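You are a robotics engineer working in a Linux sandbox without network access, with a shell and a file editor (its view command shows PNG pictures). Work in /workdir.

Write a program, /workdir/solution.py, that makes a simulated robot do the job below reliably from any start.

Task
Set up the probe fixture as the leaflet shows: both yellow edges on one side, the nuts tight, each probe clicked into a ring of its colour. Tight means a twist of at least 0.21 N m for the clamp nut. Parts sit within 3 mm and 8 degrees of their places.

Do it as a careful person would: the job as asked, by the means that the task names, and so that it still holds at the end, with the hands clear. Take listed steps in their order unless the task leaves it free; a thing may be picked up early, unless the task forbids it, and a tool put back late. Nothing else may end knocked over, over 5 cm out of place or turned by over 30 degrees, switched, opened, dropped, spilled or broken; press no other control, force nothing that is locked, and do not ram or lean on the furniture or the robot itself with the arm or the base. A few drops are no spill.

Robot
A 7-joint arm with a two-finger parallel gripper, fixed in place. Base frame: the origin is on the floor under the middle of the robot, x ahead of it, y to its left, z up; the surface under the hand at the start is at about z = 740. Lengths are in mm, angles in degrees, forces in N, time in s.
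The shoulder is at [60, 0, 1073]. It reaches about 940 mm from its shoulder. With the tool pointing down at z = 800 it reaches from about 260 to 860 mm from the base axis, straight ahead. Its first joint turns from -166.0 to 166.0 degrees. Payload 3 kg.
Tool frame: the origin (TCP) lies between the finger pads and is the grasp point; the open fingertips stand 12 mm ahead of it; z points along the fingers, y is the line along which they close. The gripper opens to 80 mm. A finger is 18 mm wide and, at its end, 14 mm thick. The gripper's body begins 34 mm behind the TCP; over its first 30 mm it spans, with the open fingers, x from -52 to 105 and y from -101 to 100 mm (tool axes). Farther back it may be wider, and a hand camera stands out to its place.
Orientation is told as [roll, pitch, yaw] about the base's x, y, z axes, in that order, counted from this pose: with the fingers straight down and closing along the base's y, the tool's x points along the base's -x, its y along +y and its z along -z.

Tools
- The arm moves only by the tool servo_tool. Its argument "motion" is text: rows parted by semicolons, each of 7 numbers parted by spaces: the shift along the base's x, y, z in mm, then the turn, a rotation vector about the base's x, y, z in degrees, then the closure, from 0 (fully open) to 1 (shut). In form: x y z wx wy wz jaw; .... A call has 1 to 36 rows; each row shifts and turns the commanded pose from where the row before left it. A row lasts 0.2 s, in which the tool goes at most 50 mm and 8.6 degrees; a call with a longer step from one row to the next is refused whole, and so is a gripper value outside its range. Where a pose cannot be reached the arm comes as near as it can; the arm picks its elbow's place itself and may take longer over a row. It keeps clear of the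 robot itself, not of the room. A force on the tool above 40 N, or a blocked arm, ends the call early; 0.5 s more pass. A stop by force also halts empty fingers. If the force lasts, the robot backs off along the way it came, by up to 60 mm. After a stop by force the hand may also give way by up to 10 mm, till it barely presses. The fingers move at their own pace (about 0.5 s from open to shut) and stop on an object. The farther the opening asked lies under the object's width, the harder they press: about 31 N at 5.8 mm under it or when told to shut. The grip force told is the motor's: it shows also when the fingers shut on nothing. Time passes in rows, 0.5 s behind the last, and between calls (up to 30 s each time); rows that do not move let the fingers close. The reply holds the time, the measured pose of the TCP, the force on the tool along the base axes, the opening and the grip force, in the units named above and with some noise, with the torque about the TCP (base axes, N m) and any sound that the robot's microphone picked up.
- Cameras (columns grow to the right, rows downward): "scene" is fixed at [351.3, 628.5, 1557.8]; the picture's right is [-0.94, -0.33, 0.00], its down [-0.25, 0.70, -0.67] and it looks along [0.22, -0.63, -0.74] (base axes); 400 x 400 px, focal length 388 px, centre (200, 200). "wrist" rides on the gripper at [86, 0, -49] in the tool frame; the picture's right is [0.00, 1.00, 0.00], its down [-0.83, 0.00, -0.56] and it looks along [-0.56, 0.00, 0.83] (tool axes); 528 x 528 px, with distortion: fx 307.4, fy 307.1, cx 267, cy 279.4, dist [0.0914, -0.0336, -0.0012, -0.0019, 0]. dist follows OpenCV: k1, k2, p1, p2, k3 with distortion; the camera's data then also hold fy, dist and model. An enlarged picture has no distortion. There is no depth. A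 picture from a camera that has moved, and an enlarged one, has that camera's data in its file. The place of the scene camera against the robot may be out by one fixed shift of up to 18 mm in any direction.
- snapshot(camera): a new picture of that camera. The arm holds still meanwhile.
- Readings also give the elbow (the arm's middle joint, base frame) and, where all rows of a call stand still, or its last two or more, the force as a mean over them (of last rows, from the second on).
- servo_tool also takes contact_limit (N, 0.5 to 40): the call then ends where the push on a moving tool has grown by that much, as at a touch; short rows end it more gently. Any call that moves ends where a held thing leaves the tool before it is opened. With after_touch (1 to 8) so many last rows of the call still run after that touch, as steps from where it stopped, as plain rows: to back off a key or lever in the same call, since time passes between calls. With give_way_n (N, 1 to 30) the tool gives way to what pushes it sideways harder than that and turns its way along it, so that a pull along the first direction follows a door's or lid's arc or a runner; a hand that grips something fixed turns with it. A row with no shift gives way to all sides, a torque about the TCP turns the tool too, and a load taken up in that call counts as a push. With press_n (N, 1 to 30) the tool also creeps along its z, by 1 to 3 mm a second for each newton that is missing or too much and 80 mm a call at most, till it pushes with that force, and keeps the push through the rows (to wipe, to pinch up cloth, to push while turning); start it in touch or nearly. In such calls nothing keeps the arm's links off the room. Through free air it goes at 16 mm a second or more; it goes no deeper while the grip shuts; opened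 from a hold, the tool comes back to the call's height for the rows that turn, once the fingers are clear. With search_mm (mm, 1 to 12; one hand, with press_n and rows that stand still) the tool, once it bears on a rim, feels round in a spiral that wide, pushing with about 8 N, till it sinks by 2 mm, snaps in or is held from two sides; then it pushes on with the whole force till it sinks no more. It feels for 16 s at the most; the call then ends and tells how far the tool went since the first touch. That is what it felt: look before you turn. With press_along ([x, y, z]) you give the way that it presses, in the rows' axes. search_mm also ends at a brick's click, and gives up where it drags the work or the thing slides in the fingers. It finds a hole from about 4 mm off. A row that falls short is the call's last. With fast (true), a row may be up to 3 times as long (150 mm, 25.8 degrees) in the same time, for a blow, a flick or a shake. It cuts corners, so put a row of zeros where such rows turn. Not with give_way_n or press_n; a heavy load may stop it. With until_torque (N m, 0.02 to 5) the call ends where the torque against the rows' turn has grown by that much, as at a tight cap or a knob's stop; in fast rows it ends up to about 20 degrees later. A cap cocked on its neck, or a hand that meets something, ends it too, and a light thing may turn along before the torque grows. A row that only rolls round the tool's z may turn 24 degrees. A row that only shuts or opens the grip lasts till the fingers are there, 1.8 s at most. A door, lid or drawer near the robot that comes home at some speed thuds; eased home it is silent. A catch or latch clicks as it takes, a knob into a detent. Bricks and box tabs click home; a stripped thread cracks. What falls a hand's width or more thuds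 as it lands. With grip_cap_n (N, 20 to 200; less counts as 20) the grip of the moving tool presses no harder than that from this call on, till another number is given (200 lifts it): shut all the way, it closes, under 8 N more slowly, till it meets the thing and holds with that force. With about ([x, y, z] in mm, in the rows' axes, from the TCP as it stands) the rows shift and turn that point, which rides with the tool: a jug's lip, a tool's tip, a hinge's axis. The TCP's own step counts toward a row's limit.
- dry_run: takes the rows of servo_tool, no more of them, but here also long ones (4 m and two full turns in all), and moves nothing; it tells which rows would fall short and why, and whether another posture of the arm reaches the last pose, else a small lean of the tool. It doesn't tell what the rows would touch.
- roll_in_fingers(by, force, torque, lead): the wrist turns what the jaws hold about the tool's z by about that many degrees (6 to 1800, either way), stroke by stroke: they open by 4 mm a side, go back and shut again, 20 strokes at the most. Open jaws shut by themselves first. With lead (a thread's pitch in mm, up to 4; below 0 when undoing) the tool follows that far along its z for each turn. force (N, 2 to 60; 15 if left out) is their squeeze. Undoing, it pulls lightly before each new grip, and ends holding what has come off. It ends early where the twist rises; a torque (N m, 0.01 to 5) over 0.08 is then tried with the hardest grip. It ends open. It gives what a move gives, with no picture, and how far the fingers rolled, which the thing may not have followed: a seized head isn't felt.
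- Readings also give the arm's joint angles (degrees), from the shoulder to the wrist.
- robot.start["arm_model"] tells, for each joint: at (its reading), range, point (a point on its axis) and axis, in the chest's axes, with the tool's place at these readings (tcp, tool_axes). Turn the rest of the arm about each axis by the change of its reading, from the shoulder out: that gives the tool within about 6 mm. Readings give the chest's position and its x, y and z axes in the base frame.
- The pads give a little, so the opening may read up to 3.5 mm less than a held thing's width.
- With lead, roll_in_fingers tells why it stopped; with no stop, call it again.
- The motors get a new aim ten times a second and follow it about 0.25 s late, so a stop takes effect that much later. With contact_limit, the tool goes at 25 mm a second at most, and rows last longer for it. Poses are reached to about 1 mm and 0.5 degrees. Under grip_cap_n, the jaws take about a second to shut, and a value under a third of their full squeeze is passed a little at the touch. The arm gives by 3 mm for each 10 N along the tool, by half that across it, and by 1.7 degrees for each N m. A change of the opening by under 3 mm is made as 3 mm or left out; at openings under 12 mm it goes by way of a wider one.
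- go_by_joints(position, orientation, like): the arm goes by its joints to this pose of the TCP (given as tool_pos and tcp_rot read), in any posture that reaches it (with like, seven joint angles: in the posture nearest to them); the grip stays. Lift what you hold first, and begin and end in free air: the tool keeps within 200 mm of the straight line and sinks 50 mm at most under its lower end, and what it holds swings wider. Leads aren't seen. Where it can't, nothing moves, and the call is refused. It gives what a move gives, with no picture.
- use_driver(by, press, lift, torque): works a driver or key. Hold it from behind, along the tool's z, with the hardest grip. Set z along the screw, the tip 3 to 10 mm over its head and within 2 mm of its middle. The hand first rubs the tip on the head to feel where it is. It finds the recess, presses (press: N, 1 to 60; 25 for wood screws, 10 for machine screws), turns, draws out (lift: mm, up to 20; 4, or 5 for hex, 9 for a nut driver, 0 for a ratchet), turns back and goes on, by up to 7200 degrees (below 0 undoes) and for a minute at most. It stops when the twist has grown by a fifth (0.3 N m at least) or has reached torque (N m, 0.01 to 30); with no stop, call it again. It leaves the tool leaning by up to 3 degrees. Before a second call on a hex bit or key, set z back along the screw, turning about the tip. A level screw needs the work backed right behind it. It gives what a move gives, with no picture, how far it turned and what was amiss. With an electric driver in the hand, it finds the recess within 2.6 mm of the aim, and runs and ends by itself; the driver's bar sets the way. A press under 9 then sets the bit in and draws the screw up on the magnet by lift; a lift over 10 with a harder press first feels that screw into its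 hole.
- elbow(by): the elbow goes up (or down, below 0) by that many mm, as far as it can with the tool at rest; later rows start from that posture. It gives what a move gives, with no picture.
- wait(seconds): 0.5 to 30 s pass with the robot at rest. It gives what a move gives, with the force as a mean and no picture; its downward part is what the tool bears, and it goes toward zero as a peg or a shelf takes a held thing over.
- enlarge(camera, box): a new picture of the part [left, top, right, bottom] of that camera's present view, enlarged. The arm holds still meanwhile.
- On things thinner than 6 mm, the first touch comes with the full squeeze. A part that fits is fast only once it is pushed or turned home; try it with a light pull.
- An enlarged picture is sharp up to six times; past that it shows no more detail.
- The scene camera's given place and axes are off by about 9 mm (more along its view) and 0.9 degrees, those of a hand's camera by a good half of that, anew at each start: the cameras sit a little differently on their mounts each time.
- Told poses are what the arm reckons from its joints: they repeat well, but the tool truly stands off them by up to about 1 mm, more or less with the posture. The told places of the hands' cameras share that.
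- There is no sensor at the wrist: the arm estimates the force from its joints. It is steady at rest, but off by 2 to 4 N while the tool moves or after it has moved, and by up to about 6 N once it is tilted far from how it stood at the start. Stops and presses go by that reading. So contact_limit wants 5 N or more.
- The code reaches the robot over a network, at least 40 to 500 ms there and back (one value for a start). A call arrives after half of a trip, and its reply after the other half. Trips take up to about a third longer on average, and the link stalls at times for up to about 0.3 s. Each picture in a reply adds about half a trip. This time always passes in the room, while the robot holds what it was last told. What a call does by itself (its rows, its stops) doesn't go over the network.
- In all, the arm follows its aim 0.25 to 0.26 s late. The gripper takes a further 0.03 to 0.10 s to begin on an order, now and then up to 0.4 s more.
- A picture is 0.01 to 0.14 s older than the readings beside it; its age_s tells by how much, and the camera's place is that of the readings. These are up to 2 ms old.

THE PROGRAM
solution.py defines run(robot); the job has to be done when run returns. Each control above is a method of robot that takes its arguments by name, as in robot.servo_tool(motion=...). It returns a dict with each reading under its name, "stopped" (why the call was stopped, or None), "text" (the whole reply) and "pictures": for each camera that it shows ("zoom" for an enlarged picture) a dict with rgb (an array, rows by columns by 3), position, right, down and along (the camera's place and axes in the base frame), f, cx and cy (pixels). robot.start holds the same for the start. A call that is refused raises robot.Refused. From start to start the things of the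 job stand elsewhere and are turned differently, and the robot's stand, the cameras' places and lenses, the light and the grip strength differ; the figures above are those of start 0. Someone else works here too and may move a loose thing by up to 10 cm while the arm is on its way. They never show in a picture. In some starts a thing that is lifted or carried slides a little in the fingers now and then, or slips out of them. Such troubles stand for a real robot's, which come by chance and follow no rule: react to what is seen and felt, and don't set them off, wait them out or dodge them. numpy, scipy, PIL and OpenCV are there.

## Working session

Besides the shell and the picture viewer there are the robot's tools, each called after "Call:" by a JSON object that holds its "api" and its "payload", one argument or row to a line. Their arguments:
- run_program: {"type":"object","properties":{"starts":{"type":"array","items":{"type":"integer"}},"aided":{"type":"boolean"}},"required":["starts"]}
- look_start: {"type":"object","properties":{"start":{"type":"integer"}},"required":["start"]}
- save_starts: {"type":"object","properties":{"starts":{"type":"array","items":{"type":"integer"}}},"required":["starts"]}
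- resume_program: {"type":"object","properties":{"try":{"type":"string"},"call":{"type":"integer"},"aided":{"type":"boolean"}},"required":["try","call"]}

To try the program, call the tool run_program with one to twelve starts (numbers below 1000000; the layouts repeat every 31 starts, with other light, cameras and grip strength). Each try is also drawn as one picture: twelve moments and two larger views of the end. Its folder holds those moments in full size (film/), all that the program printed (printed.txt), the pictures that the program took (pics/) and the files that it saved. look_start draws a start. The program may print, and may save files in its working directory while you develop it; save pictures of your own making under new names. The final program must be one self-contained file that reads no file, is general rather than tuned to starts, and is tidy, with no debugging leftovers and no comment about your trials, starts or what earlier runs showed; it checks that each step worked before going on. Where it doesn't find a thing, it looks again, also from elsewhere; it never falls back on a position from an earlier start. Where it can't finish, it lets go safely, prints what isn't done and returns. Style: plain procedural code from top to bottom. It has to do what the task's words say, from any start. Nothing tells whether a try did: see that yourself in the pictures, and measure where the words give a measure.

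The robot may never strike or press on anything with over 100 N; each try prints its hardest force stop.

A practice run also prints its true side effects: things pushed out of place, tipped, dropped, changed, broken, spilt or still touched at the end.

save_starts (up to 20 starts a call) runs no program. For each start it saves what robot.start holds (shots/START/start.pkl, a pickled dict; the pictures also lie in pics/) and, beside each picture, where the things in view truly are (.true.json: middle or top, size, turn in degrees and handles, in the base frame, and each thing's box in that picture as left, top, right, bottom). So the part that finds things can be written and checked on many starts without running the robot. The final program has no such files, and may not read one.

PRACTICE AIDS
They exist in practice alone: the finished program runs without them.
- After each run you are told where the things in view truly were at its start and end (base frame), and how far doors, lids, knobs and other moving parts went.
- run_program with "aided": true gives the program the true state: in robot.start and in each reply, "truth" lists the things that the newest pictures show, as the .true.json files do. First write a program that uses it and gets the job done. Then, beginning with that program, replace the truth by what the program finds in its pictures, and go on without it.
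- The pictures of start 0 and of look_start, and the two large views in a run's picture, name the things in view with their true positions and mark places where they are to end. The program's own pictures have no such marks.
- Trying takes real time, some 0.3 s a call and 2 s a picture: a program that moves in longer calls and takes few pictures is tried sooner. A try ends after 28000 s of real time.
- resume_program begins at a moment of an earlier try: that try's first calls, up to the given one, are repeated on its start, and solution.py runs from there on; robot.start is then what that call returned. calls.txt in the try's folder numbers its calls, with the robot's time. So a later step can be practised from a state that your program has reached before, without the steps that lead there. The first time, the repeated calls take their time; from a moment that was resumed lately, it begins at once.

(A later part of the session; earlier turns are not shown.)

```bash
cd /workdir && cat src/55_room.py src/60_look.py
```

```text
# ---------------------------------------------------------------- keeping clear of things

def add_thing(kind, pose, colour=None, loose=True, merit=1.0):
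    S.things.append(SimpleNamespace(kind=kind, pose=pose, colour=colour, loose=loose, merit=merit))
    return S.things[-1]


def forget(thing):
    S.things = [other for other in S.things if other is not thing]


def middle_of(thing):
    return carry(thing.pose, MIDDLES[thing.kind])


def models_but(*things):
    return [(MODELS[t.kind], t.pose) for t in S.things if all(t is not thing for thing in things)]


def bodies(solids):
    return [solid for solid in solids if solid.half.min() > 0.3]


@lru_cache(None)
def skin(kind):
    """Points on the edges of a thing's blocks and all over the sides of its rods."""
    points = []
    for solid in bodies(MODELS[kind]):
        if solid.round:
            radius, _, half = solid.half
            ring = spread(np.pi, min(3.0 / radius, 1.0))
            points.append([solid.middle + (radius * np.cos(a), radius * np.sin(a), z)
                           for a in ring for z in np.linspace(-half, half, int(half / 2) + 2)])
        else:
            points += [solid_edges(solid, None, max(3.0, solid.half.max() / 20))[0], corners([solid])]
    return np.vstack(points)


def corners(solids):
    return np.vstack([solid.middle + solid.half * list(product(SIDES, repeat=3)) for solid in solids])


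def floor_under(points):
    """The height of the table, or of a board, the base or the mounted plate where one lies under a point."""
    height = np.full(len(points), S.table)
    for thing in S.things:
        if thing.kind in ("base", "nest board", "probe board", "plate") and not thing.loose:
            slab = MODELS[thing.kind][0]
            over = (np.abs(carry(inverse(thing.pose), points)[:, :2]) < slab.half[:2] + 1.5).all(1)
            over &= points[:, 2] > thing.pose[2, 3] - 20
            height[over] = np.maximum(height[over], thing.pose[2, 3] + slab.middle[2] + slab.half[2])
    return height


def surroundings(*left_out):
    """What the hand must keep clear of: points on all things, and the broad faces apart."""
    things = [t for t in S.things if t.merit > 0.55 and all(t is not thing for thing in left_out)]
    slabs = [(solid, inverse(t.pose)) for t in things if t.kind in ("leaflet", "unit", "plate")
             for solid in bodies(MODELS[t.kind])]
    return np.vstack([np.zeros((1, 3))] + [carry(t.pose, skin(t.kind)) for t in things]), slabs


def gap(solids, pose, scene, enough):
    """The least distance between some solids and the surroundings, counted up to enough."""
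    points, slabs = scene
    ends = corners(solids)
    local = carry(inverse(pose), points)
    local = local[((local > ends.min(0) - enough) & (local < ends.max(0) + enough)).all(1)]
    gaps = [distance_to(solid, local).min() for solid in solids if len(local)]
    gaps += [distance_to(slab, carry(back @ pose, ends)).min() for slab, back in slabs]
    return min(gaps + [enough])


def headroom(points):
    return np.min(points[:, 2] - floor_under(points))


def lowest(pose):
    """The height of the lowest point of the hand and of what it holds."""
    points = corners(HAND_BODY + finger_solids(FULL_OPENING))
    if S.held:
        points = np.vstack([points, carry(S.grip, skin(S.held.kind))])
    return carry(pose, points)[:, 2].min()


def room(pose, scene, enough):
    """How far the hand and what it holds are from the surroundings."""
    free = gap(HAND_BODY + finger_solids(S.reading["gripper_width"]), pose, scene, enough)
    return min(free, gap(bodies(MODELS[S.held.kind]), pose @ S.grip, scene, enough)) if S.held else free


def raised(pose, height):
    return shifted(pose, Z * max(height - pose[2, 3], 0))


def is_at(goal, shift=3.0, swing=2.5):
    return (np.linalg.norm(hand()[:3, 3] - goal[:3, 3]) < shift
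            and np.linalg.norm(turn_between(hand(), goal)) < swing)


def crossing(goal):
    """The poses that lead straight up, across at the lowest safe height, and straight down to a pose."""
    scene, start = surroundings(S.held), hand()
    for height in S.table + np.arange(80, 420, 20):
        above, beyond = raised(start, height), raised(goal, height)
        across = [pose for pose in way([above, beyond]) if np.abs(pose - start)[:2].max() > 0.01]
        if all(lowest(pose) > S.table + 85 and room(pose, scene, 20) >= 20 for pose in across):
            return above, beyond, goal
    raise Trouble("there is no free way for the hand")


def travel(goal):
    poses = crossing(goal)
    contorted = abs(S.reading["joint angles"][2]) > 85 and not S.held
    if contorted or "short" in S.robot.dry_run(motion=rows(thinned(np.array(way(poses)), 37)))["text"]:
        swing_round(goal)
        poses = crossing(goal)
    move(*poses)
    if not is_at(goal):
        raise Trouble("the arm did not get to its pose")


def swing_round(goal):
    """Changes the arm's posture, high above the table, for a plain one that reaches a pose."""
    def aloft(pose):
        inward = unit((S.shoulder - pose[:3, 3]) * [1, 1, 0]) * (distance_out(pose[:3, 3]) - 480)
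        return frame(raised(shifted(pose, inward), S.table + 300)[:3, 3], attitude(yaw_and_lean(pose, 0)[0]))

    move(raised(hand(), S.table + 220), aloft(hand()))
    told = nudged(aloft(goal), -S.reading_offset)
    keep(S.robot.go_by_joints(
        position=told[:3, 3].tolist(), like=[outward(goal[:3, 3]), 5, 0, 115, 0, 60, -float(posture(goal)[1])],
        orientation=Rotation.from_matrix(told[:3, :3] @ DOWN).as_euler("xyz", degrees=True).tolist()))


def standoff(pose, opening):
    """The shift by which the hand best leaves a pose: straight up, or back along the fingers."""
    scene, solids = surroundings(), HAND_BODY + finger_solids(opening)
    return max(Z * 40, pose[:3, 2] * -45, key=lambda by: min(
        gap(solids, shifted(pose, share * by + Z * up), scene, 1.5)
        for share, up in ((0.2, 0), (0.4, 0), (0.7, 0), (1, 0), (1, 20), (1, 40))))


# ---------------------------------------------------------------- finding the things

# kind, which of its directions is up, level and depth of the edges seen from above, step and span of yaw, grain
RESTS = [("plate", Z, 10, 1, 3, 360, 3.0), ("unit", Z, 57, 2, 6, 180, 2.0), ("jaw", Z, 20, 1, 8, 360, 2.0),
         ("nut", Z, 17, 1, 360, 360, 1.3), ("nut", X, 0, 14, 15, 360, 1.3),
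         ("nut", unit((0.8, 0, 0.6)), 10, 14, 20, 360, 1.3), ("probe", X, 0, 6, 10, 360, 1.3),
         ("tube", Z, 70, 1, 360, 360, 1.3), ("tube", X, 0, 9, 8, 180, 2.0)]
RARE_RESTS = [("jaw", X, 17, 8, 8, 180, 2.0), ("jaw", -X, 10, 1, 8, 180, 2.0), ("jaw", Y, 37, 1, 10, 360, 1.3),
              ("unit", -Z, 0, 1, 6, 180, 2.0), ("unit", X, 43, 1, 6, 360, 2.0), ("unit", Y, 27, 1, 6, 360, 2.0),
              ("unit", -Y, 27, 1, 6, 360, 2.0), ("nut", -Z, -3, 4, 360, 360, 1.3), ("probe", -Z, -10, 10, 360, 360, 1.3)]
NEEDED = {("jaw", None): 2, ("unit", None): 1, ("tube", None): 2, ("plate", None): 1, ("nut", None): 2,
          **Counter(("probe", colour) for colour, _, _ in RINGS)}
SURE, URGENT = 0.6, 2.0
TILES = [(315, 40), (-315, 40), (120, -130), (-120, -130), (430, -140), (-430, -140), (0, 90),
         (480, 190), (-480, 190), (200, 170), (-200, 170), (0, -260)]


def resting(kind, up, height):
    """The pose of a thing that lies at a height with one of its directions up."""
    return frame(Z * (height - np.min(skin(kind) @ up)), axis_frame(np.zeros(3), up)[:3, :3].T)


def look(place, radius, distance, slant, heading=None, unlike=(), subject=None):
    """Takes a picture of a place, as nearly from the wanted direction as the arm can."""
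    scene, blockers, choices = surroundings(S.held), models_but(subject, S.held), []
    wide = radius > 0.4 * distance
    for aside, steep, off_fingers in product(range(-90, 210, 30), range(8, 57, 8), (22,) if wide else (12, 24)):
        pose = viewpoint(place, distance, outward(place) + aside, steep, off_fingers)
        eye = carry(pose, MOUNT[:3, 3])
        cost = abs(steep - slant) / 12 + np.linalg.norm(turn_between(hand(), pose)) / 150
        if heading is not None:
            cost += angle(turn(Z * heading) @ X, (place - eye) * [1, 1, 0]) / 25
        cost += sum(max(42 - angle(eye - place, view.told[:3, 3] - place), 0) / 5 for view in unlike)
        choices.append((cost + posture(pose)[0], pose, eye))
    best = (np.inf, None)
    for cost, pose, eye in sorted(choices, key=lambda choice: choice[0]):
        if cost >= best[0]:
            break
        if lowest(pose) > S.table + 85 and room(pose, scene, 25) >= 25:
            if subject:
                cost += 4 * obscured(subject.kind, subject.pose, eye, blockers)
            best = min(best, (cost, pose), key=lambda choice: choice[0])
    if best[1] is None:
        raise Trouble("the camera cannot get a view of the place")
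    travel(best[1])
    return take(around(place, radius) * [1, 1, 0] + Z * place[2] if wide else around(place, radius))


def find_base():
    for heading in likely_headings():
        place = S.shoulder * [1, 1, 0] + turn(Z * heading) @ X * 590 + Z * (S.table + DECK)
        travel(viewpoint(place, 480, heading, 22, 20))
        view = take()
        S.table_colour = plain_colour(view.image)
        poses = turned_about(frame(Z * S.table), 4)
        for _, pose in spot(chart(view, place, 360, 3.0), "base", Z, DECK, 1, poses, 3, 0.15):
            pose, score = fit("base", pose, [view], [8, 8, 0.1, 0, 0, 3], [5, 3, 2, 2])
            if score > 0.5 and colour_match("base", pose, [view])[0] > 0.25:
                return add_thing("base", pose, loose=False), view
    raise Trouble("the base is not to be seen")


def calibrate(base, overview):
    """Learns how the camera sits on the hand, from the base seen from all sides and from the finger pads."""
    place, heading = carry(base.pose, (0, 0, 35)), outward(base.pose[:3, 3])
    outline = carry(base.pose, [*product((-120, 120), (-70, 70), (0, DECK)), (-100, 0, 120), (100, 0, 120)])
    views = []
    for aside, slant, distance in ((0, 12, 310), (-80, 32, 300), (0, 50, 270), (80, 32, 300)):
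        travel(viewpoint(place, distance, heading + aside, slant, np.clip(slant, 16, 30) - 2))
        views.append(take(outline))
    pose, slack = base.pose, [8, 8, 5, 0, 0, 2]
    for roam, reaches in ((18, [3, 2]), (5, [2, 1.5, 1, 1])):
        pose, _ = fit("base", pose, views, slack, reaches, roam=roam, mount_slack=[4, 4, 4, 0.5, 0.5, 0.5])
    for reach in (2.5, 1, 1):
        _, pads = fit("pads", hand_in(overview), [overview], [0] * 6, [reach, 0.7 * reach, 0.7],
                      mount_slack=[4, 4, 4, 0, 0, 0])
        pose, score = fit("base", pose, views, slack, [2, 1.2, 1], mount_slack=[0, 0, 0, 0.5, 0.5, 0.5])
    base.pose, S.table = pose, pose[2, 3]
    if min(pads, score) < 0.6:
        raise Trouble("the camera could not be calibrated")
    return views


def find_leaflet(views):
    found = [judged("leaflet", S.base.pose @ frame((x, 213, 5), turn(X * 60)), views,
                    [10, 10, 2, 2, 2, 3], [10, 7, 5, 3, 2]) for x in range(-130, 131, 13)]
    add_thing("leaflet", max(found, key=lambda item: item[0])[1], loose=False)


def find_board(view, place):
    poses = turned_about(frame(Z * S.table, turn(Z * -30) @ S.base.pose[:3, :3]), 3, 61)
    found = [(*fit(kind, pose, [view], [6, 6, 0, 0, 0, 2], [4, 3, 2, 1.5], roam=8), kind)
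             for _, pose in spot(chart(view, place, 230, 4.0), "board", Z, BOARD_TOP, 1, poses, 2, 0.15)
             for kind in ("nest board", "probe board")]
    pose, score, kind = max(found, key=lambda item: item[1], default=(None, 0, None))
    if score > 0.4 and all(thing.kind != kind for thing in S.things):
        add_thing(kind, pose, loose=False)


def judged(kind, pose, views, slack, reaches, others=(), roam=0.0):
    """Fits a thing, and gives its merit by edges and colours, its pose and its colour."""
    pose, score = fit(kind, pose, views, slack, reaches, others, roam)
    match, colour = colour_match(kind, pose, views, others)
    return score * np.sqrt(match), pose, colour


def survey(place, radius=225, wanted=None):
    """Takes stock anew of the loose things on a level round a place, and searches harder for a wanted kind."""
    level, place = place[2], place + Z * 10
    view = look(place, radius, 1.4 * radius + 120, 16)
    eye, S.table_colour = camera(view)[:3, 3], plain_colour(view.image)
    if sum("board" in thing.kind for thing in S.things) < 2:
        find_board(view, place)

    def in_view(point):
        return (np.abs(point - place)[:2].max() < radius and in_picture(view, project(view, point), 25)
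                and unobstructed(view, point[None], [])[0])

    found = []
    for thing in [t for t in S.things if t.loose and in_view(middle_of(t))]:
        merit = judged(thing.kind, thing.pose, [view], [2, 2, 3, 4, 4, 4], [3, 2, 1.2], models_but(thing))[0]
        there = merit > 0.27 or obscured(thing.kind, thing.pose, eye, models_but(thing)) > 0.25
        if not there or thing.merit < SURE:
            forget(thing)
        if there and thing.merit < SURE:
            found.append((thing.merit, thing.pose, thing.colour, thing.kind))
    fixed = [(MODELS[thing.kind], thing.pose) for thing in S.things if not thing.loose]
    sheets = {grain: chart(view, place, radius + 25, grain) for *_, grain in RESTS}
    for kind, up, top, band, step, span, grain in RESTS + [rest for rest in RARE_RESTS if rest[0] == wanted]:
        poses = turned_about(resting(kind, up, level + 4), step, span)
        guesses = [grounded(kind, pose, eye) for _, pose in spot(sheets[grain], kind, up, top, band, poses, 40, 0.22)]
        guesses = [pose for pose in guesses if in_view(carry(pose, MIDDLES[kind]))
                   and not explained(kind, pose, 1.0, eye)][:20 if kind in ROUND else 6]
        if kind == "jaw":
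            guesses += [turned_round(kind, pose) for pose in guesses]
        if kind == "probe":
            guesses += [board.pose @ frame((x, y, 28 - PIN_LENGTH)) for board in S.things for x, y in SOCKETS
                        if board.kind == "probe board" and in_view(carry(board.pose, (x, y, 38)))]
        found += [(*judged(kind, pose, [view], [3, 3, 3, 6, 6, 6], [2.5, 2, 1.5, 1.2], fixed), kind) for pose in guesses]
        admit([find for find in found if find[0] > 0.72], eye)
    admit([find for find in found if find[0] > (0.33 if find[3] == wanted else 0.42)], eye)


def grounded(kind, pose, eye):
    """A pose slid along the line of sight till the thing rests on what is under it."""
    middle = carry(pose, MIDDLES[kind])
    drop = carry(pose, skin(kind))[:, 2].min() - floor_under(middle[None])[0]
    return shifted(pose, on_level(eye, middle, middle[2] - drop) - middle)


def turned_round(kind, pose):
    middle = frame(carry(pose, MIDDLES[kind]))
    return middle @ flat_frame(0, 0, 0, 180) @ inverse(middle) @ pose


def obscured(kind, pose, eye, others):
    """The share of a thing's upper half that other things hide from an eye."""
    points = carry(pose, thinned(skin(kind), 60))
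    return covered(others, eye, points[points[:, 2] >= np.median(points[:, 2])]).mean()


def admit(finds, eye):
    """Adds finds to the known things, and drops doubtful ones of a kind that is complete."""
    for merit, pose, colour, kind in sorted(finds, key=lambda find: -find[0]):
        dud = any(k == kind and np.linalg.norm(place - carry(pose, MIDDLES[kind])) < 12 for k, place in S.duds)
        if not (dud and merit < 0.75) and not explained(kind, pose, merit, eye):
            add_thing(kind, pose, colour, merit=merit)
    sure = Counter((thing.kind, thing.colour) for thing in S.things if thing.merit > SURE)
    S.things = [t for t in S.things if t.merit > SURE or sure[t.kind, t.colour] < NEEDED.get((t.kind, t.colour), 0)]


def explained(kind, pose, merit, eye):
    """Whether what was taken for a thing is rather a part of one that is known."""
    middle = carry(pose, MIDDLES[kind])
    beneath = on_level(eye, middle, max(middle[2] - 12, floor_under(middle[None])[0] + 2))
    points = carry(pose, thinned(skin(kind), 100))
    for thing in S.things:
        back = inverse(thing.pose)
        if thing.kind == kind and np.linalg.norm(middle_of(thing) - middle) < 11:
            return True
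        if thing.kind in MIDDLES and np.linalg.norm(middle_of(thing) - middle) < 150:
            solids = bodies(MODELS[thing.kind])
            if any(np.mean(distance_to(solid, carry(back, points)) < -2) > 0.1 for solid in solids):
                return True
        for label in [solid for solid in MODELS[thing.kind] if solid.colour == "label"]:
            under = carry(back, on_level(eye, middle, carry(thing.pose, label.middle)[2]))
            if kind in ("tube", "jaw") and merit < 0.72 and distance_to(label, under) < 6:
                return True
    return (obscured(kind, pose, eye, models_but()) > 0.45
            or merit < 0.7 and covered(models_but(), eye, beneath[None])[0])


def stock(kind, colour, least=0.0, but=()):
    things = [t for t in S.things if t.loose and (t.kind, t.colour) == (kind, colour) and t.merit > least
              and all(t is not other for other in but)]
    return sorted(things, key=lambda thing: -thing.merit)


def take_stock():
    for x, y in TILES[:7]:
        survey(carry(S.base.pose, (x, y, 0)))
        if all(len(stock(*key, SURE)) >= count for key, count in NEEDED.items()):
            break


def other_lies(thing):
    """Poses that a thing might have in place of the one it was first taken to have."""
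    middle = middle_of(thing)
    if thing.kind == "nut":
        turns = [turn(Z * yaw) @ turn(Y * tilt) for tilt in (0, 28, 55, 90, 125, 180)
                 for yaw in range(0, 360 if tilt % 180 else 1, 30)]
    else:
        turns = [turn(20 * axis) @ thing.pose[:3, :3] for axis in (X, -X, Y, -Y, Z / 2, -Z / 2, 9 * Z)]
    return [frame(middle - axes @ MIDDLES[thing.kind], axes) for axes in turns]


def label_side(pose, views):
    """The unit's pose, turned half round if its label proves to be on the other side."""
    votes = 0.0
    for view, side in product(views, SIDES):
        places = carry(pose, [(x, side * 27, z) for x in range(-30, 31, 5) for z in (40, 44, 48)])
        facing = side * pose[:3, 1] @ unit(camera(view)[:3, 3] - places[0])
        tone = tones(sample(view.image, project(view, places)[None])[0])
        votes += max(facing - 0.1, 0) * side * (np.mean(tone[:, 0] > 0.4) - 0.25)
    return pose @ flat_frame(0, 0, 0, 180 * (votes > 0))


def examine(thing):
    """Measures a loose thing and its neighbours closely from two sides; tells if it is there."""
    place = middle_of(thing)
    size = np.linalg.norm(skin(thing.kind) - MIDDLES[thing.kind], axis=1).max()
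    radius, heading = size + 35, None
    if thing.kind == "unit":
        across = thing.pose[:3, 1]
        heading = bearing(across * np.sign(across @ (place - S.shoulder)))
    views = [look(place, radius, 130 + 1.7 * radius, 32, heading, subject=thing)]
    views.append(look(place, radius, 130 + 1.7 * radius, 16, unlike=views, subject=thing))
    for each in [thing] + [t for t in S.things if t.loose and t is not thing]:
        if each is thing or all(in_picture(view, project(view, middle_of(each)), 70) for view in views):
            others, slack = models_but(each), [4, 4, 4, 8, 8, 8]
            best = judged(each.kind, each.pose, views, slack, [2.5, 2, 1.5, 1, 0.7], others, roam=8)
            if best[0] < 0.75 and each is thing:
                tries = [judged(each.kind, pose, views, slack, [2.5, 2, 1.5], others, roam=8)
                         for pose in other_lies(each)]
                tries = [judged(each.kind, pose, views, slack, [2, 1.5, 1, 0.7], others)
                         for _, pose, _ in sorted(tries, key=lambda item: -item[0])[:4]]
                best = max(tries + [best], key=lambda item: item[0])
            if best[0] > 0.5 and headroom(carry(best[1], [MIDDLES[each.kind]])) > 2:
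                each.merit, each.pose, each.colour = best
            elif each is thing or each.merit < SURE:
                S.duds.append((each.kind, middle_of(each)))
                forget(each)
                if each is thing:
                    return False
    for board in [t for t in S.things if "board" in t.kind and np.linalg.norm(t.pose[:3, 3] - place) < 190]:
        pose, score = fit(board.kind, board.pose, views, [2, 2, 0, 0, 0, 0.4], [3, 2, 1.2], models_but(board))
        board.pose = pose if score > 0.5 else board.pose
    if thing.kind == "unit":
        thing.pose = label_side(thing.pose, views)
    return True


def search_plan(near):
    """Where to survey for a thing, nearest places first, and how widely."""
    tiles = sorted(carry(S.base.pose, [(x, y, 0) for x, y in TILES]), key=lambda tile: np.linalg.norm(tile - near))
    tops = [carry(t.pose, (0, 0, PLATE_TOP - PLATE_FOOT)) for t in S.things if t.kind == "plate" and not t.loose]
    return ([(near * [1, 1, 0] + Z * S.table, 160)] + [(top, 130) for top in tops]
            + [(tile, radius) for radius in (225, 160) for tile in tiles])


def locate(kind, colour, near=None, but=()):
    """Finds a loose thing of a kind: where it was last seen, round that place, or anywhere."""
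    kit = carry(S.base.pose, (*TILES[kind not in ("nut", "probe")], 0))
    places = search_plan(kit if near is None else near)
    for _ in range(80):
        known = stock(kind, colour, but=[*but, *S.shunned])
        if known:
            thing, place = known[0], middle_of(known[0])
            trusted = thing.merit > SURE
            if examine(thing) and thing.colour == colour:
                return thing
            if trusted:
                survey(*search_plan(place)[0], kind)
        elif places:
            survey(*places.pop(0), kind)
        else:
            break
    S.duds, S.shunned = [], []
    raise Trouble(f"no {colour + ' ' if colour else ''}{kind} is to be seen")
```

```bash
cd /workdir && cat src/65_plan.py
```

```text
# ---------------------------------------------------------------- choosing grasps

Grip = namedtuple("Grip", "axis width patch aims cost")
Plan = namedtuple("Plan", "cost hand source width spare goal")
PAD_MIDDLE, PLAY, TIGHT, CLEARANCE = 3.25, 2.0, -0.8, 1.6


def grip(axis, width, spans, aims, cost=0.0):
    """A way to hold a thing: the line of closing, the width, where the pads may bear, where to aim them."""
    patch = np.array(list(product(*(np.linspace(a, b, int((b - a) / 1.5) + 1) for a, b in spans))))
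    return Grip(axis, width, patch, list(product(*aims)), cost)


GRIPS = {
    "jaw": [grip(Y, 73.6, [(-9, 23), (0, 0), (1, 19)], [(3, 10, 16), [0], (11, 15)], 0.3),
            grip(X, 20, [(0, 0), (-28, 28), (1, 19)], [[0], (0, -8, 8, -15, 15), (11, 15)]),
            grip(Z, 20, [(-9, 9), (-36, 36), (10, 10)], [[0], (0, -15, 15, -28, 28), [10]])],
    "unit": [grip(Y, 55.5, [(-42, 42), (0, 0), (35, 57)], [(0, -12, 12), [0], (45, 49)]),
             grip(Y, 55.5, [(-42, 42), (0, 0), (1, 34)], [(0, -30, 30), [0], (10, 22)], 1.0),
             grip(Z, 58, [(-42, 42), (-26, 26), (29, 29)], [(0, -30, 30), (-16, 16), [29]], 1.0)],
    "tube": [grip(Y, 18, [(0, 0), (0, 0), (0, 70)], [[0], [0], (6, 12, 20, 35, 50, 58, 64)])],
    "plate": [grip(Y, 56, [(-99, 99), (0, 0), (1, 9)], [range(-90, 91, 15), [0], [7]])]
    + [grip(turn(X * s * roll) @ Y, 57, [(-99, 99), (0, 0), (z, z)], [range(-90, 91, 15), [0], [5]], roll / 6)
       for s in SIDES for roll, z in ((10, 5), (16, 2))],
    "nut": [grip(Y, 28, [(0, 0), (0, 0), (6, 17)], [[0], [0], (12, 14)])],
    "probe": [grip(Y, 12, [(0, 0), (0, 0), (19, 44)], [[0], [0], (14, 17, 21, 26, 32, 36, 39, 42, 46, 49)]),
              grip(Y, 4, [(0, 0), (0, 0), (2, 19)], [[0], [0], (-3, 0, 3, 7)], 1.5),
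              grip(Z, 45, [(-2, 2), (-2, 2), (22.5, 22.5)], [[0], (0, -5, 5), [22.5]], 2.0)],
}
# The directions that are up as a thing lies on the table, by how many more times it has to be put down.
TURNINGS = {"jaw": [[Z], [X, -X, Y]], "unit": [[Z], [X, -X], [Y, -Y, -Z]], "tube": [[Z], [X]], "plate": [[Z]],
            "nut": [[Z], [X], [-Z]], "probe": [[X]]}
STEEPEST = {"jaw": 62, "unit": 62, "tube": 49, "plate": 49, "nut": 49, "probe": 49}
TOLERABLE_LEVER = {"jaw": 40, "unit": 12, "tube": 90, "plate": 30, "nut": 40, "probe": 40}


def alike(kind, pose, step=15):
    """A pose, or for a round thing its turns about its own axis that the fingers can meet."""
    if kind not in ROUND:
        return [pose]
    upright = abs(pose[2, 2]) > 0.9
    pose = axis_frame(pose[:3, 3], pose[:3, 2])
    return [pose @ flat_frame(0, 0, 0, yaw) for yaw in range(0, 360, step if upright else 180)]


def lean_cost(kind, along):
    """What it costs that the fingers point this way rather than straight down."""
    lean = np.degrees(np.arccos(np.clip(-along[..., 2], -1, 1)))
    return np.where(lean < STEEPEST[kind], 0.7 * (lean / 45) ** 2 + lean / 150, np.inf)


def grasps(kind, pose):
    """All grasps of a thing that keep the fingertips off its support, each with a cost, cheapest first."""
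    found = []
    for source, way_to_hold, tilt in product(alike(kind, pose), GRIPS[kind], np.arange(0, 360, 7.5)):
        for y in [way_to_hold.axis] + [-way_to_hold.axis] * (kind not in ROUND or way_to_hold.axis is Z):
            z = turn(y * tilt) @ axis_frame(np.zeros(3), y)[:3, 0]
            axes = source[:3, :3] @ np.column_stack([np.cross(y, z), y, z])
            if abs(axes[2, 1]) > 0.45 or axes[2, 2] > -np.cos(np.radians(STEEPEST[kind])):
                continue
            tips = corners(finger_solids(way_to_hold.width, PLAY)[::3]) @ axes.T
            patch = carry(source, way_to_hold.patch)
            upward = (Z - axes[:, 1] * axes[2, 1]) / (1 - axes[2, 1] ** 2)
            for aim in way_to_hold.aims:
                place = carry(source, aim) - PAD_MIDDLE * axes[:, 2]
                place += upward * max(CLEARANCE - headroom(place + tips), 0)
                on_pad = (patch - place) @ axes
                touched = patch[(np.abs(on_pad[:, 0]) <= 9) & (np.abs(on_pad[:, 2] - PAD_MIDDLE) <= 8.75)]
                extent = np.linalg.norm(np.ptp(touched, axis=0)) if len(touched) else 0
                if extent > 2.9:
                    lever = np.linalg.norm(touched.mean(0) - carry(source, MIDDLES[kind]))
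                    cost = way_to_hold.cost + 6 / extent + lever / TOLERABLE_LEVER[kind]
                    at = frame(place, axes)
                    found.append((cost + lean_cost(kind, axes[:, 2]), at, source, way_to_hold.width))
    return sorted(found, key=lambda grasp: grasp[0])


def hand_cost(pose, width, scene, least=0.6):
    """How hard a pose is on the arm and how close it comes to things, and the room beside the fingers."""
    strain = posture(pose)[0]
    if np.isinf(strain):
        return np.inf, 0
    solids = finger_solids(width, PLAY)
    fingers = gap(solids, pose, scene, 9)
    if fingers < least or headroom(carry(pose, corners(solids))) < 0.3:
        return np.inf, 0
    body = min(gap(HAND_BODY, pose, scene, 14), headroom(carry(pose, corners(HAND_BODY[:-1]))))
    if body < 3:
        return np.inf, 0
    return strain + max(4 - fingers, 0) ** 2 / 8 + max(14 - body, 0) ** 2 / 100, fingers


def good_to_mount(kind, on_thing):
    """Whether a grasp will do for mounting: a nut is held on its axis, the plate squarely by its middle."""
    if kind == "nut":
        return on_thing[2, 2] < -0.9995 and np.hypot(*on_thing[:2, 3]) < 0.7
    return kind != "plate" or abs(on_thing[0, 3]) < 50 and abs(on_thing[2, 1]) < 0.1


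def best_move(thing, pose, goals, to_mount=False):
    """The cheapest grasp by which a thing gets from a pose to one of some goals, each with its cost."""
    scene, own = surroundings(thing), (skin(thing.kind), [])
    extras, ends = np.array([extra for extra, _ in goals]), np.reshape([end for _, end in goals], (-1, 4, 4))
    best = Plan(np.inf, *[None] * 5)
    for cost, at, source, width in grasps(thing.kind, pose):
        if cost >= best.cost:
            break
        on_thing = inverse(source) @ at
        totals = cost + extras + lean_cost(thing.kind, ends[:, :3, :3] @ on_thing[:3, 2])
        if totals.min(initial=np.inf) >= best.cost or to_mount and not good_to_mount(thing.kind, on_thing):
            continue
        here, spare = hand_cost(at, width, scene, TIGHT)
        if np.isinf(here) or gap(HAND_BODY + finger_solids(width + 2 * PLAY), on_thing, own, 2) < 1.5:
            continue
        totals += here + 2 * sum(np.linalg.norm(at[:3, 3] - failed[:3, 3]) < 10 and abs(at[:3, 1] @ failed[:3, 1]) > 0.9
                                 and angle(at[:3, 2], failed[:3, 2]) < 15 for failed in S.failed_grasps)
        for k in np.argsort(totals):
            if totals[k] >= best.cost:
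                break
            total = totals[k] + hand_cost(ends[k] @ on_thing, width, scene)[0]
            if total < best.cost:
                best = Plan(total, at, source, width, spare, ends[k])
    return best


def free_spot(thing):
    """A bare place on the table, near the robot, where a thing can be put down and taken anew."""
    points = surroundings(thing)[0]
    size = np.linalg.norm((skin(thing.kind) - MIDDLES[thing.kind])[:, :2], axis=1).max()
    spots = carry(S.base.pose, list(product(range(-160, 161, 40), (-135, -165, -195), [0])))
    free = [min(np.linalg.norm((points - spot)[:, :2], axis=1).min(), max(size + 30, 80))
            - abs(distance_out(spot) - 450) / 8 - np.linalg.norm(spot - S.base.pose[:3, 3]) / 20 for spot in spots]
    return spots[np.argmax(free)]


def laid_down(kind, spot, up, yaw, tip=0):
    """The pose of a thing on the table at a spot, maybe still tipped a little."""
    pose = frame(axes=turn(Z * yaw) @ turn(Y * tip)) @ resting(kind, up, 0)
    return shifted(pose, spot - carry(pose, MIDDLES[kind]) * [1, 1, 0] - Z * carry(pose, skin(kind))[:, 2].min())


def ways_down(kind, spot, up, yaw):
    """The poses, each with a cost, from which a thing that is let go comes to lie in a given way."""
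    poses = [(0, pose) for pose in either_way(kind, laid_down(kind, spot, up, yaw))]
    if kind == "nut":
        poses += [(0.5, laid_down(kind, spot, up, spin, tip) @ flat_frame(0, 0, 0, roll)) for tip in (15, -15)
                  for spin, roll in (product(range(0, 360, 15), [0]) if up[2] else [(yaw, 0), (yaw, 180)])]
    return [(cost + drop / 4, shifted(pose, Z * drop)) for cost, pose in poses for drop in (0, 2, 6, 12)]


def by_way_of_table(thing, goals):
    """The cheapest way to put a thing down so that it is a step nearer to being taken for its goals."""
    kind, spot, to_mount = thing.kind, free_spot(thing), True
    for ups in TURNINGS[kind]:
        stops = []
        for up in ups:
            for yaw in range(0, 1 if kind in ROUND and up[2] else 360, 30):
                onward = best_move(thing, laid_down(kind, spot, up, yaw), goals, to_mount).cost
                if np.isfinite(onward):
                    stops += [(onward + cost, pose) for cost, pose in ways_down(kind, spot, up, yaw)]
        goals, to_mount = stops, False
        plan = best_move(thing, thing.pose, goals)
        if np.isfinite(plan.cost):
            break
    return plan


def out_of_the_way(thing):
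    """The cheapest way to put a thing on a free place, however it then lies."""
    spot = free_spot(thing)
    return best_move(thing, thing.pose, [stop for ups in TURNINGS[thing.kind] for up in ups for yaw in range(0, 360, 45)
                                         for stop in ways_down(thing.kind, spot, up, yaw)])


def blockers(thing):
    """The loose neighbours of a thing, first those that alone keep the hand from it, and the nearest."""
    def away(other):
        return np.linalg.norm(middle_of(other) - middle_of(thing))

    def blocked_without(other):
        scene = surroundings(thing, other)
        return all(np.isinf(hand_cost(at, width, scene)[0]) for _, at, _, width in choices)

    choices = grasps(thing.kind, thing.pose)
    near = [other for other in S.things if other.loose and other is not thing and away(other) < 110]
    return sorted(near, key=lambda other: (blocked_without(other), away(other)))


def either_way(kind, pose):
    """All poses in which a thing looks and serves the same."""
    poses = alike(kind, pose)
    if kind in ("tube", "jaw"):
        over = frame(Z * 2 * MIDDLES[kind][2], turn(X * 180))
        poses += [each @ over for each in poses]
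    return poses
```

```bash
cd /workdir && cat src/70_job.py
```

```text
# ---------------------------------------------------------------- picking and placing

# How far above its seat a thing first meets what guides it there.
ENTRY = {"jaw": DOWEL_TOP - DECK, "unit": 20, "tube": POST_TOP - DECK, "plate": POST_TOP - PLATE_FOOT,
         "nut": POST_TOP - PLATE_TOP}
THREAD, PITCH, TWIST = 7.0, 1.25, 0.35
SOCKET_DEPTH, CLICK_FORCE = 10.0, 24.0
TRIES = 8


def close_view(points):
    return take(np.vstack([points + 8, points - 8]))


def settle(goal):
    for _ in range(3):
        miss = goal[:3, 3] - hand()[:3, 3]
        if np.hypot(*miss[:2]) < 0.4 and is_at(goal, 1.5, 0.5):
            break
        move(shifted(goal, -0.1 * unit(miss)), step=3, swing=1)


def lower(goal, limit=8, step=5.0):
    """Goes to a pose below, stopping at a touch; tells how far above it the hand has stopped."""
    move(goal, step=step, contact_limit=limit)
    return hand()[2, 3] - goal[2, 3]


def rise(by):
    move(shifted(hand(), Z * by), step=15)


def holds():
    return S.held is not None and -4.5 < S.reading["gripper_width"] - S.held_width < 2.5


def pick(thing, plan):
    S.opening = min(plan.width + 2 * PLAY + np.clip(plan.spare - 1, 2 * TIGHT, 8), FULL_OPENING)
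    back = standoff(plan.hand, S.opening)
    travel(shifted(plan.hand, back))
    view = close_view(carry(plan.source, skin(thing.kind)))
    pose, score = fit(thing.kind, plan.source, [view], [3, 3, 0.2, 0.3, 0.3, 4], [2.5, 1.5, 1, 0.7],
                      models_but(thing), roam=6)
    S.failed_grasps.append(plan.hand)
    if score < 0.45:
        raise Trouble(f"the {thing.kind} is no longer where it was")
    goal = pose @ inverse(plan.source) @ plan.hand
    if thing.kind in ROUND and abs(pose[2, 2]) > 0.9:
        goal = shifted(plan.hand, carry(pose, MIDDLES[thing.kind]) - carry(plan.source, MIDDLES[thing.kind]))
    goal[2, 3] += np.clip(CLEARANCE - headroom(carry(goal, corners(finger_solids(S.opening)))), 0, 1.5)
    thing.pose = pose
    settle(shifted(goal, back))
    if lower(goal) > 2.0:
        move(shifted(goal, back), step=15)
        survey(*search_plan(middle_of(thing))[0])
        raise Trouble(f"the fingers met something beside the {thing.kind}")
    miss = carry(inverse(hand()), goal[:3, 3]) * [1, 0, 1]
    S.held, S.held_width, S.grip = thing, plan.width, shifted(inverse(plan.hand) @ plan.source, miss)
    set_fingers(0)
    if holds():
        rise(30)
    if not holds():
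        raise Trouble(f"the fingers did not keep the {thing.kind}")
    S.failed_grasps.pop()


def measure_grip(view):
    """Measures how the thing sits between the fingers; tells if that has worked."""
    kind, at = S.held.kind, hand_in(view)
    ways = np.kron(np.eye(2), at[:3, :3]) @ np.diag([2, 0.15, 2, 0.6, 4, 0.3])
    best = (None, 0.0)
    for slide, swing, roam in [(0, 0, 0), (3.5, 0, 0), *product((0, 7, 14), (0, 8, -8, 18, -18, 30, -30), [8])]:
        guess = shifted(at, -Z * slide) @ frame(axes=turn(Y * swing)) @ S.grip
        guess = shifted(guess, at[:3, 1] * at[2, 1] * slide)
        best = max(best, fit(kind, guess, [view], ways, [2, 1.2, 0.8, 0.5], roam=roam), key=lambda item: item[1])
        if best[1] > (0.7 if roam else 0.85):
            break
    if best[1] > 0.5:
        S.grip = inverse(at) @ best[0]
    return best[1] > 0.5 and holds()


def let_go():
    thing, S.held = S.held, None
    if thing:
        thing.pose = hand() @ S.grip
        width = max(S.reading["gripper_width"], S.held_width)
        spare = gap(finger_solids(width, PLAY), hand(), surroundings(thing), 9)
        set_fingers(width + 2 * PLAY + np.clip(spare - 1, 0, 6))
    move(shifted(hand(), standoff(hand(), S.opening)), step=15)


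def put_down(goal):
    travel(shifted(goal, Z * 20) @ inverse(S.grip))
    measure_grip(close_view(carry(hand() @ S.grip, skin(S.held.kind))))
    at = goal @ inverse(S.grip)
    at[2, 3] += max(CLEARANCE - headroom(carry(at, corners(finger_solids(S.held_width)))), 0)
    lower(at, step=3)
    let_go()


def find_again(thing):
    """Seeks a thing that has got away, and makes it the next of its kind to be dealt with."""
    forget(thing)
    locate(thing.kind, thing.colour, middle_of(thing), stock(thing.kind, thing.colour, SURE)).merit = URGENT


def carry_over(thing, plan):
    pick(thing, plan)
    put_down(plan.goal)
    if not examine(thing):
        find_again(thing)
        raise Trouble(f"the {thing.kind} does not lie as it was put down")


def make_room(thing):
    """Clears away a neighbour that keeps the hand from a thing; tells if there was one."""
    for other in blockers(thing):
        if not examine(other):
            return True
        plan = out_of_the_way(other)
        if np.isfinite(plan.cost):
            carry_over(other, plan)
            return True
    return False


def fetch(thing, goals):
    """Gets a thing into the hand in a grasp that suits one of the goals, and gives that goal."""
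    good_enough = 3.2
    for _ in range(6):
        if sum(np.linalg.norm(failed[:3, 3] - middle_of(thing)) < 40 for failed in S.failed_grasps) > 3:
            S.failed_grasps = []
            break
        plan = best_move(thing, thing.pose, goals, to_mount=True)
        detour = by_way_of_table(thing, goals) if plan.cost > good_enough else plan
        if detour.cost < plan.cost:
            carry_over(thing, detour)
            good_enough = 6
        elif np.isfinite(plan.cost):
            pick(thing, plan)
            return plan.goal
        elif stock(thing.kind, thing.colour, SURE, [thing] + S.shunned) or not make_room(thing):
            break
    S.shunned.append(thing)
    raise Trouble(f"the hand cannot get at the {thing.kind}")


def fixture_top():
    return next((thing for thing in S.things if thing.kind == "plate" and not thing.loose), S.base)


def follow_fixture(roam):
    """Looks where the fixture stands now, as the work may push it a little, and notes that for all its parts."""
    top = fixture_top()
    view = take(carry(top.pose, 1.1 * corners(MODELS[top.kind][:1])))
    seen, score = fit(top.kind, top.pose, [view], [3, 3, 0.3, 0, 0, 1.5], [2.5, 2, 1.5, 1], models_but(top), roam)
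    if score > 0.55:
        change = shifted(seen, Z * (top.pose[2, 3] - seen[2, 3])) @ inverse(top.pose)
        for thing in S.things:
            if thing is S.base or thing.kind in MIDDLES and not thing.loose:
                thing.pose = change @ thing.pose


def line_up(goal, entry):
    """Looks at the held thing just over what guides it to its goal; gives the hand's pose for the goal."""
    thing, top = S.held, fixture_top()
    travel(shifted(goal, Z * (entry + 14)) @ inverse(S.grip))
    view = close_view(np.vstack([carry(hand() @ S.grip, skin(thing.kind)), around(goal[:3, 3] + Z * entry, 25)]))
    if not measure_grip(view):
        raise Trouble(f"the {thing.kind} has slipped")
    thing.pose = hand() @ S.grip
    seen, score = fit(top.kind, top.pose, [view], [0.6, 0.6, 0.5, 0, 0, 0.2], [2, 1.5, 1, 0.7], models_but(top))
    return (seen @ inverse(top.pose) @ goal if score > 0.45 else goal) @ inverse(S.grip)


def sink(at, entry):
    """Lowers the held thing towards a pose for as long as it yields; tells if it has got there."""
    over = shifted(at, Z * (entry + 3))
    move(raised(hand(), over[2, 3]), over, step=5, swing=2)
    settle(over)
    left, before = entry + 3, np.inf
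    while 1.5 < left < before - 1:
        entered = left < entry - 4
        before, stage = left, -2 if entered else entry - 6
        left = stage + lower(shifted(at, Z * stage), step=3.5 if entered else 1.5)
        if entered and left > max(before - 1, 2):
            stay(2, press_n=8, search_mm=2, press_along=[0, 0, -1])
            left = hand()[2, 3] - at[2, 3]
    return left < max(2, entry / 8) and holds()


def insert(goal, entry):
    """Lowers the held thing to its goal, trying beside it where it bears on a rim; gives the hand's pose there."""
    for reach in (0, 1.5, 2.7):
        at = line_up(goal, entry)
        for aside in [0 * X] + [turn(Z * yaw) @ X * reach for yaw in range(0, 360, 60) if reach]:
            if holds() and sink(shifted(at, aside), entry):
                return frame((*hand()[:2, 3], at[2, 3]), at[:3, :3])
        move(raised(hand(), at[2, 3] + entry + 14), step=8)
    raise Trouble(f"the {S.held.kind} does not go in")


def as_it_lies(thing, seat):
    return min(either_way(thing.kind, seat), key=lambda pose: np.linalg.norm(turn_between(thing.pose, pose)))


def lies_at(thing, seat, above=2.3):
    """Whether a thing is known to be in its seat, or no higher over it than told."""
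    seat = as_it_lies(thing, seat)
    off = middle_of(thing) - carry(seat, MIDDLES[thing.kind])
    askew = max(angle(thing.pose[:3, k], seat[:3, k]) for k in ([2] if thing.kind in ROUND else [0, 2]))
    return np.hypot(*off[:2]) < 4 and -5 < off[2] < above and askew < 6


def confirm(thing, place):
    """Looks whether a thing sits at its place on the base; if not, it is the next to be dealt with again."""
    size = np.linalg.norm(skin(thing.kind) - MIDDLES[thing.kind], axis=1).max()
    view = look(middle_of(thing), size + 15, 170 + size, 32, subject=thing)
    follow_fixture(5)
    seat = as_it_lies(thing, S.base.pose @ place)
    thing.pose, score = max((fit(thing.kind, shifted(seat, Z * up), [view], [0.6, 0.6, 3, 2, 2, 1], [3, 2, 1.2, 0.8],
                                 models_but(thing)) for up in (0, 4, 8, 12)), key=lambda item: item[1])
    if score < 0.5 or not lies_at(thing, seat):
        thing.merit = URGENT
        raise Trouble(f"the {thing.kind} does not sit in its place")
    thing.pose, thing.loose, thing.merit = seat, False, 1.0


def mount(kind, place):
    thing, seat = locate(kind, None), S.base.pose @ place
    if not lies_at(thing, seat):
        insert(fetch(thing, [(0, pose) for pose in either_way(kind, seat)]), ENTRY[kind])
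        let_go()
    confirm(thing, place)


def hover(place, yaws, opening):
    """Brings the fingers plumb over a place, at the easiest of some yaws; gives their pose at the place."""
    scene = surroundings(*[thing for thing in S.things if thing.loose])
    poses = [frame(place, attitude(bearing(S.base.pose[:3, 0]) + yaw)) for yaw in yaws]
    at = min(poses, key=lambda pose: hand_cost(shifted(pose, Z * 3), opening, scene)[0])
    S.opening = opening
    travel(shifted(at, Z * 30))
    settle(shifted(at, Z * 30))
    return at


def run_down(nut, seat):
    """Turns a nut down its post till the twist rises; tells if it has."""
    place = np.array([*nut.pose[:2, 3], seat[2, 3] + 18.5])
    if lower(hover(place, range(0, 360, 30), 42)) > 3:
        return False
    for _ in range(7):
        settle(frame(place, attitude(yaw_and_lean(hand(), 0)[0])))
        reply = keep(S.robot.roll_in_fingers(by=900, force=15, torque=TWIST, lead=PITCH))
        S.opening = reply["gripper_width"]
        if reply["stopped"]:
            return "twist" in reply["stopped"]
    return False


def screw_on(place):
    nut, seat = locate("nut", None), S.base.pose @ place
    if not lies_at(nut, seat, THREAD + 3):
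        goal = fetch(nut, [(0, pose) for pose in either_way("nut", seat)])
        insert(shifted(goal, Z * THREAD), ENTRY["nut"] - THREAD)
        let_go()
    nut.merit = URGENT
    tight = run_down(nut, seat)
    rise(40)
    if not tight:
        raise Trouble("the nut does not get tight")
    nut.pose = seat
    confirm(nut, place)


def snaps(at, force=CLICK_FORCE):
    """Pushes firmly down to a pose; tells if something was heard to snap home."""
    return "snap" in move(shifted(at, -Z * 9), step=2, contact_limit=force)["text"]


def press_home(seat):
    at = hover(carry(seat, (0, 0, PROBE_LENGTH + 12)), (90, -90), 0)
    if lower(shifted(at, Z * SOCKET_DEPTH)) < 4 and not snaps(at):
        snaps(at, CLICK_FORCE + 6)
    rise(35)


def plug(colour, place):
    probe, seat, home = locate("probe", colour), S.base.pose @ place, False
    if not lies_at(probe, seat, SOCKET_DEPTH + 4):
        goal = fetch(probe, [(up / 8, shifted(pose, Z * up))
                             for pose in either_way("probe", seat) for up in (0, 4, 7, SOCKET_DEPTH)])
        up = goal[2, 3] - seat[2, 3]
        at = insert(shifted(goal, Z * (SOCKET_DEPTH - up)), PIN_LENGTH - SOCKET_DEPTH)
        at = shifted(at, Z * (up - SOCKET_DEPTH))
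        home = up < 1 and snaps(at)
        lower(at, step=3)
        let_go()
    if not home:
        press_home(seat)
    probe.pose = seat
    confirm(probe, place)


def set_down():
    """Puts down on the table whatever is still between the fingers, and opens them."""
    if not S.held:
        return
    rise(30)
    if S.opening == 0 and S.reading["gripper_width"] > 1:
        pose = hand() @ S.grip
        pose = shifted(pose, free_spot(S.held) - carry(pose, MIDDLES[S.held.kind]) * [1, 1, 0])
        put_down(shifted(pose, Z * (S.table - carry(pose, skin(S.held.kind))[:, 2].min())))
    else:
        let_go()


def recover():
    """Frees the hand, finds what it held, and looks whether the fixture has been pushed."""
    thing = S.held
    if thing:
        set_down()
        find_again(thing)
    if S.things:
        look(carry(fixture_top().pose, Z * 10), 110, 290, 16)
        follow_fixture(20)


def attempt(step, *arguments):
    """Takes a step, and takes it anew after a mishap."""
    S.shunned, S.failed_grasps = [], []
    for tries in range(TRIES):
        try:
            if tries:
                recover()
            return step(*arguments)
        except (Trouble, S.robot.Refused) as mishap:
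            reason = str(mishap)
    raise Trouble(reason)


def begin(robot):
    start = robot.start
    S.robot, S.reading, S.reading_offset, S.opening = robot, start, np.zeros(6), FULL_OPENING
    S.lens, S.mount_error = start["pictures"]["wrist"], np.eye(4)
    S.shoulder = np.add(start["arm_model"]["point"][1], start["chest position"])
    S.table, S.signatures, S.things, S.held, S.duds = 740.0, {}, [], None, []


def get_bearings():
    S.things, S.mount_error = [], np.eye(4)
    S.base, overview = find_base()
    find_leaflet([overview] + calibrate(S.base, overview))
    take_stock()


def build(todo):
    """Takes the leaflet's steps in their order, striking each from the list."""
    attempt(get_bearings)
    for side in SIDES:
        attempt(mount, "jaw", flat_frame(side * DOWEL_X, 0, DECK, 90 + 90 * side))
    todo.pop(0)
    attempt(mount, "unit", frame(Z * DECK))
    todo.pop(0)
    for side in SIDES:
        attempt(mount, "tube", frame((side * POST_X, 0, DECK)))
    todo.pop(0)
    attempt(mount, "plate", frame(Z * PLATE_FOOT))
    todo.pop(0)
    for side in SIDES:
        attempt(screw_on, frame((side * POST_X, 0, PLATE_TOP)))
    todo.pop(0)
    for colour, x, y in RINGS:
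        attempt(plug, colour, frame((x, y, PLATE_TOP - PIN_LENGTH)))
        todo.pop(0)


def withdraw():
    """Sets down whatever is still held, and takes the hand well clear."""
    try:
        set_down()
    except (Trouble, S.robot.Refused):
        if holds():
            lower(shifted(hand(), Z * (S.table - hand()[2, 3])))
        let_go()
    move(raised(hand(), S.table + 260))


def run(robot):
    todo = ["jaws", "unit", "tubes", "plate", "nuts"] + [f"{colour} probe" for colour, _, _ in RINGS]
    begin(robot)
    try:
        build(todo)
    except Trouble as trouble:
        print(f"Not done: {', '.join(todo)}; {trouble}.")
    withdraw()
```

```bash
cd /workdir && cat dev/ed.py dev/tr.sh dev/f.sh; grep -n "guide" runs/025_start1/log.txt | head -40; grep -n "guide" runs/025_start3/log.txt | head -40; du -sh runs; df -h . | tail -1
```

```text
def sub(path,a,b,cnt=1):
    path='/workdir/src/'+path if not path.startswith('dev') else '/workdir/'+path
    s=open(path).read(); assert a in s,(path,a); open(path,'w').write(s.replace(a,b,cnt))
def between(path,a,b,new):
    path='/workdir/src/'+path if not path.startswith('dev') else '/workdir/'+path
    s=open(path).read(); i=s.index(a); j=s.index(b,i) if b else len(s); open(path,'w').write(s[:i]+new+s[j:])
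for d in runs/$1_start*; do echo "== $d: $(grep -c '== done' $d/log.txt) steps, $(tail -n 1 $d/log.txt | cut -c1-60) $(cat $d/printed.txt)"; grep -E "TROUBLE|sink False|examine .* False|Traceback|Error|left the tool|thud" $d/log.txt | sed -E 's/ hand \[.*//; s/; the commanded.*//; s/ z\[.*//' | cut -c1-130; done
awk -F'[][]' -v a=$2 -v b=$3 '$2>=a && $2<=b' runs/$1/log.txt | sed -E 's/: the force on the tool changed.*/ TOUCH/; s/; the commanded pose.*//' | cut -c1-${4:-220}
19:[49]  guide base [-0.66  0.39  0.21] 0.75
40:[75]  guide base [0.83 0.29 0.22] 0.89
63:[101]  guide base [-0.74 -0.27  0.24] 0.82
83:[126]  guide base [0. 0. 0.] 0.0
89:[133]  guide base [0. 0. 0.] 0.0
126:[173]  guide base [-0.39  0.16 -0.08] 0.35
132:[181]  guide base [ 0.1  -0.    0.01] 0.27
163:[217]  guide base [-0.34  0.05 -0.05] 0.32
190:[252]  guide base [0. 0. 0.] 0.0
196:[262]  guide base [0. 0. 0.] 0.0
292:[468]  guide plate [-0.37  0.18  0.34] 1.0
298:[477]  guide plate [-0.45  0.13  0.38] 0.99
339:[530]  guide plate [ 0.4  -0.1   0.16] 0.42
345:[540]  guide plate [ 0.26 -0.18  0.16] 0.42
397:[603]  guide plate [-0.17  0.12  0.4 ] 0.69
421:[635]  guide plate [0.14 0.19 0.54] 0.67
427:[643]  guide plate [0.14 0.4  0.66] 0.64
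457:[674]  guide plate [0.19 0.26 0.62] 0.6
499:[730]  guide plate [0.03 0.44 0.33] 0.89
20:[56]  guide base [ 0.34 -0.4  -0.13] 0.77
50:[108]  guide base [-0.96 -0.38  0.17] 0.62
71:[137]  guide base [ 0.4   0.02 -0.25] 0.8
91:[164]  guide base [ 0.88  0.35 -0.32] 0.88
113:[193]  guide base [-0.76  0.5  -0.19] 0.58
134:[222]  guide base [0. 0. 0.] 0.0
155:[249]  guide plate [ 0.22 -0.85  0.16] 0.96
184:[286]  guide plate [-0.39 -0.13  0.24] 0.91
190:[296]  guide plate [-0.46  0.06  0.28] 0.94
227:[360]  guide plate [ 0.61  0.91 -0.65] 0.8
233:[368]  guide plate [ 0.72  1.09 -0.66] 0.85
264:[415]  guide plate [ 0.35 -1.37 -0.37] 0.86
296:[462]  guide plate [-0.04  0.09 -0.04] 0.89
331:[516]  guide plate [0.25 0.03 0.1 ] 0.93
364:[568]  guide plate [ 0.2  -0.77 -0.46] 0.86
370:[576]  guide plate [ 0.21 -0.65 -0.29] 0.87
417:[647]  guide plate [ 0.07 -0.21 -0.32] 0.82
450:[701]  guide plate [ 0.17  0.68 -0.13] 0.85
488:[760]  guide plate [ 0.01 -0.02 -0.01] 0.47
496:[770]  guide plate [ 0.17  0.96 -0.17] 0.42
4.2G	runs
/dev/vda        252G  5.6G   76G   7% /
```

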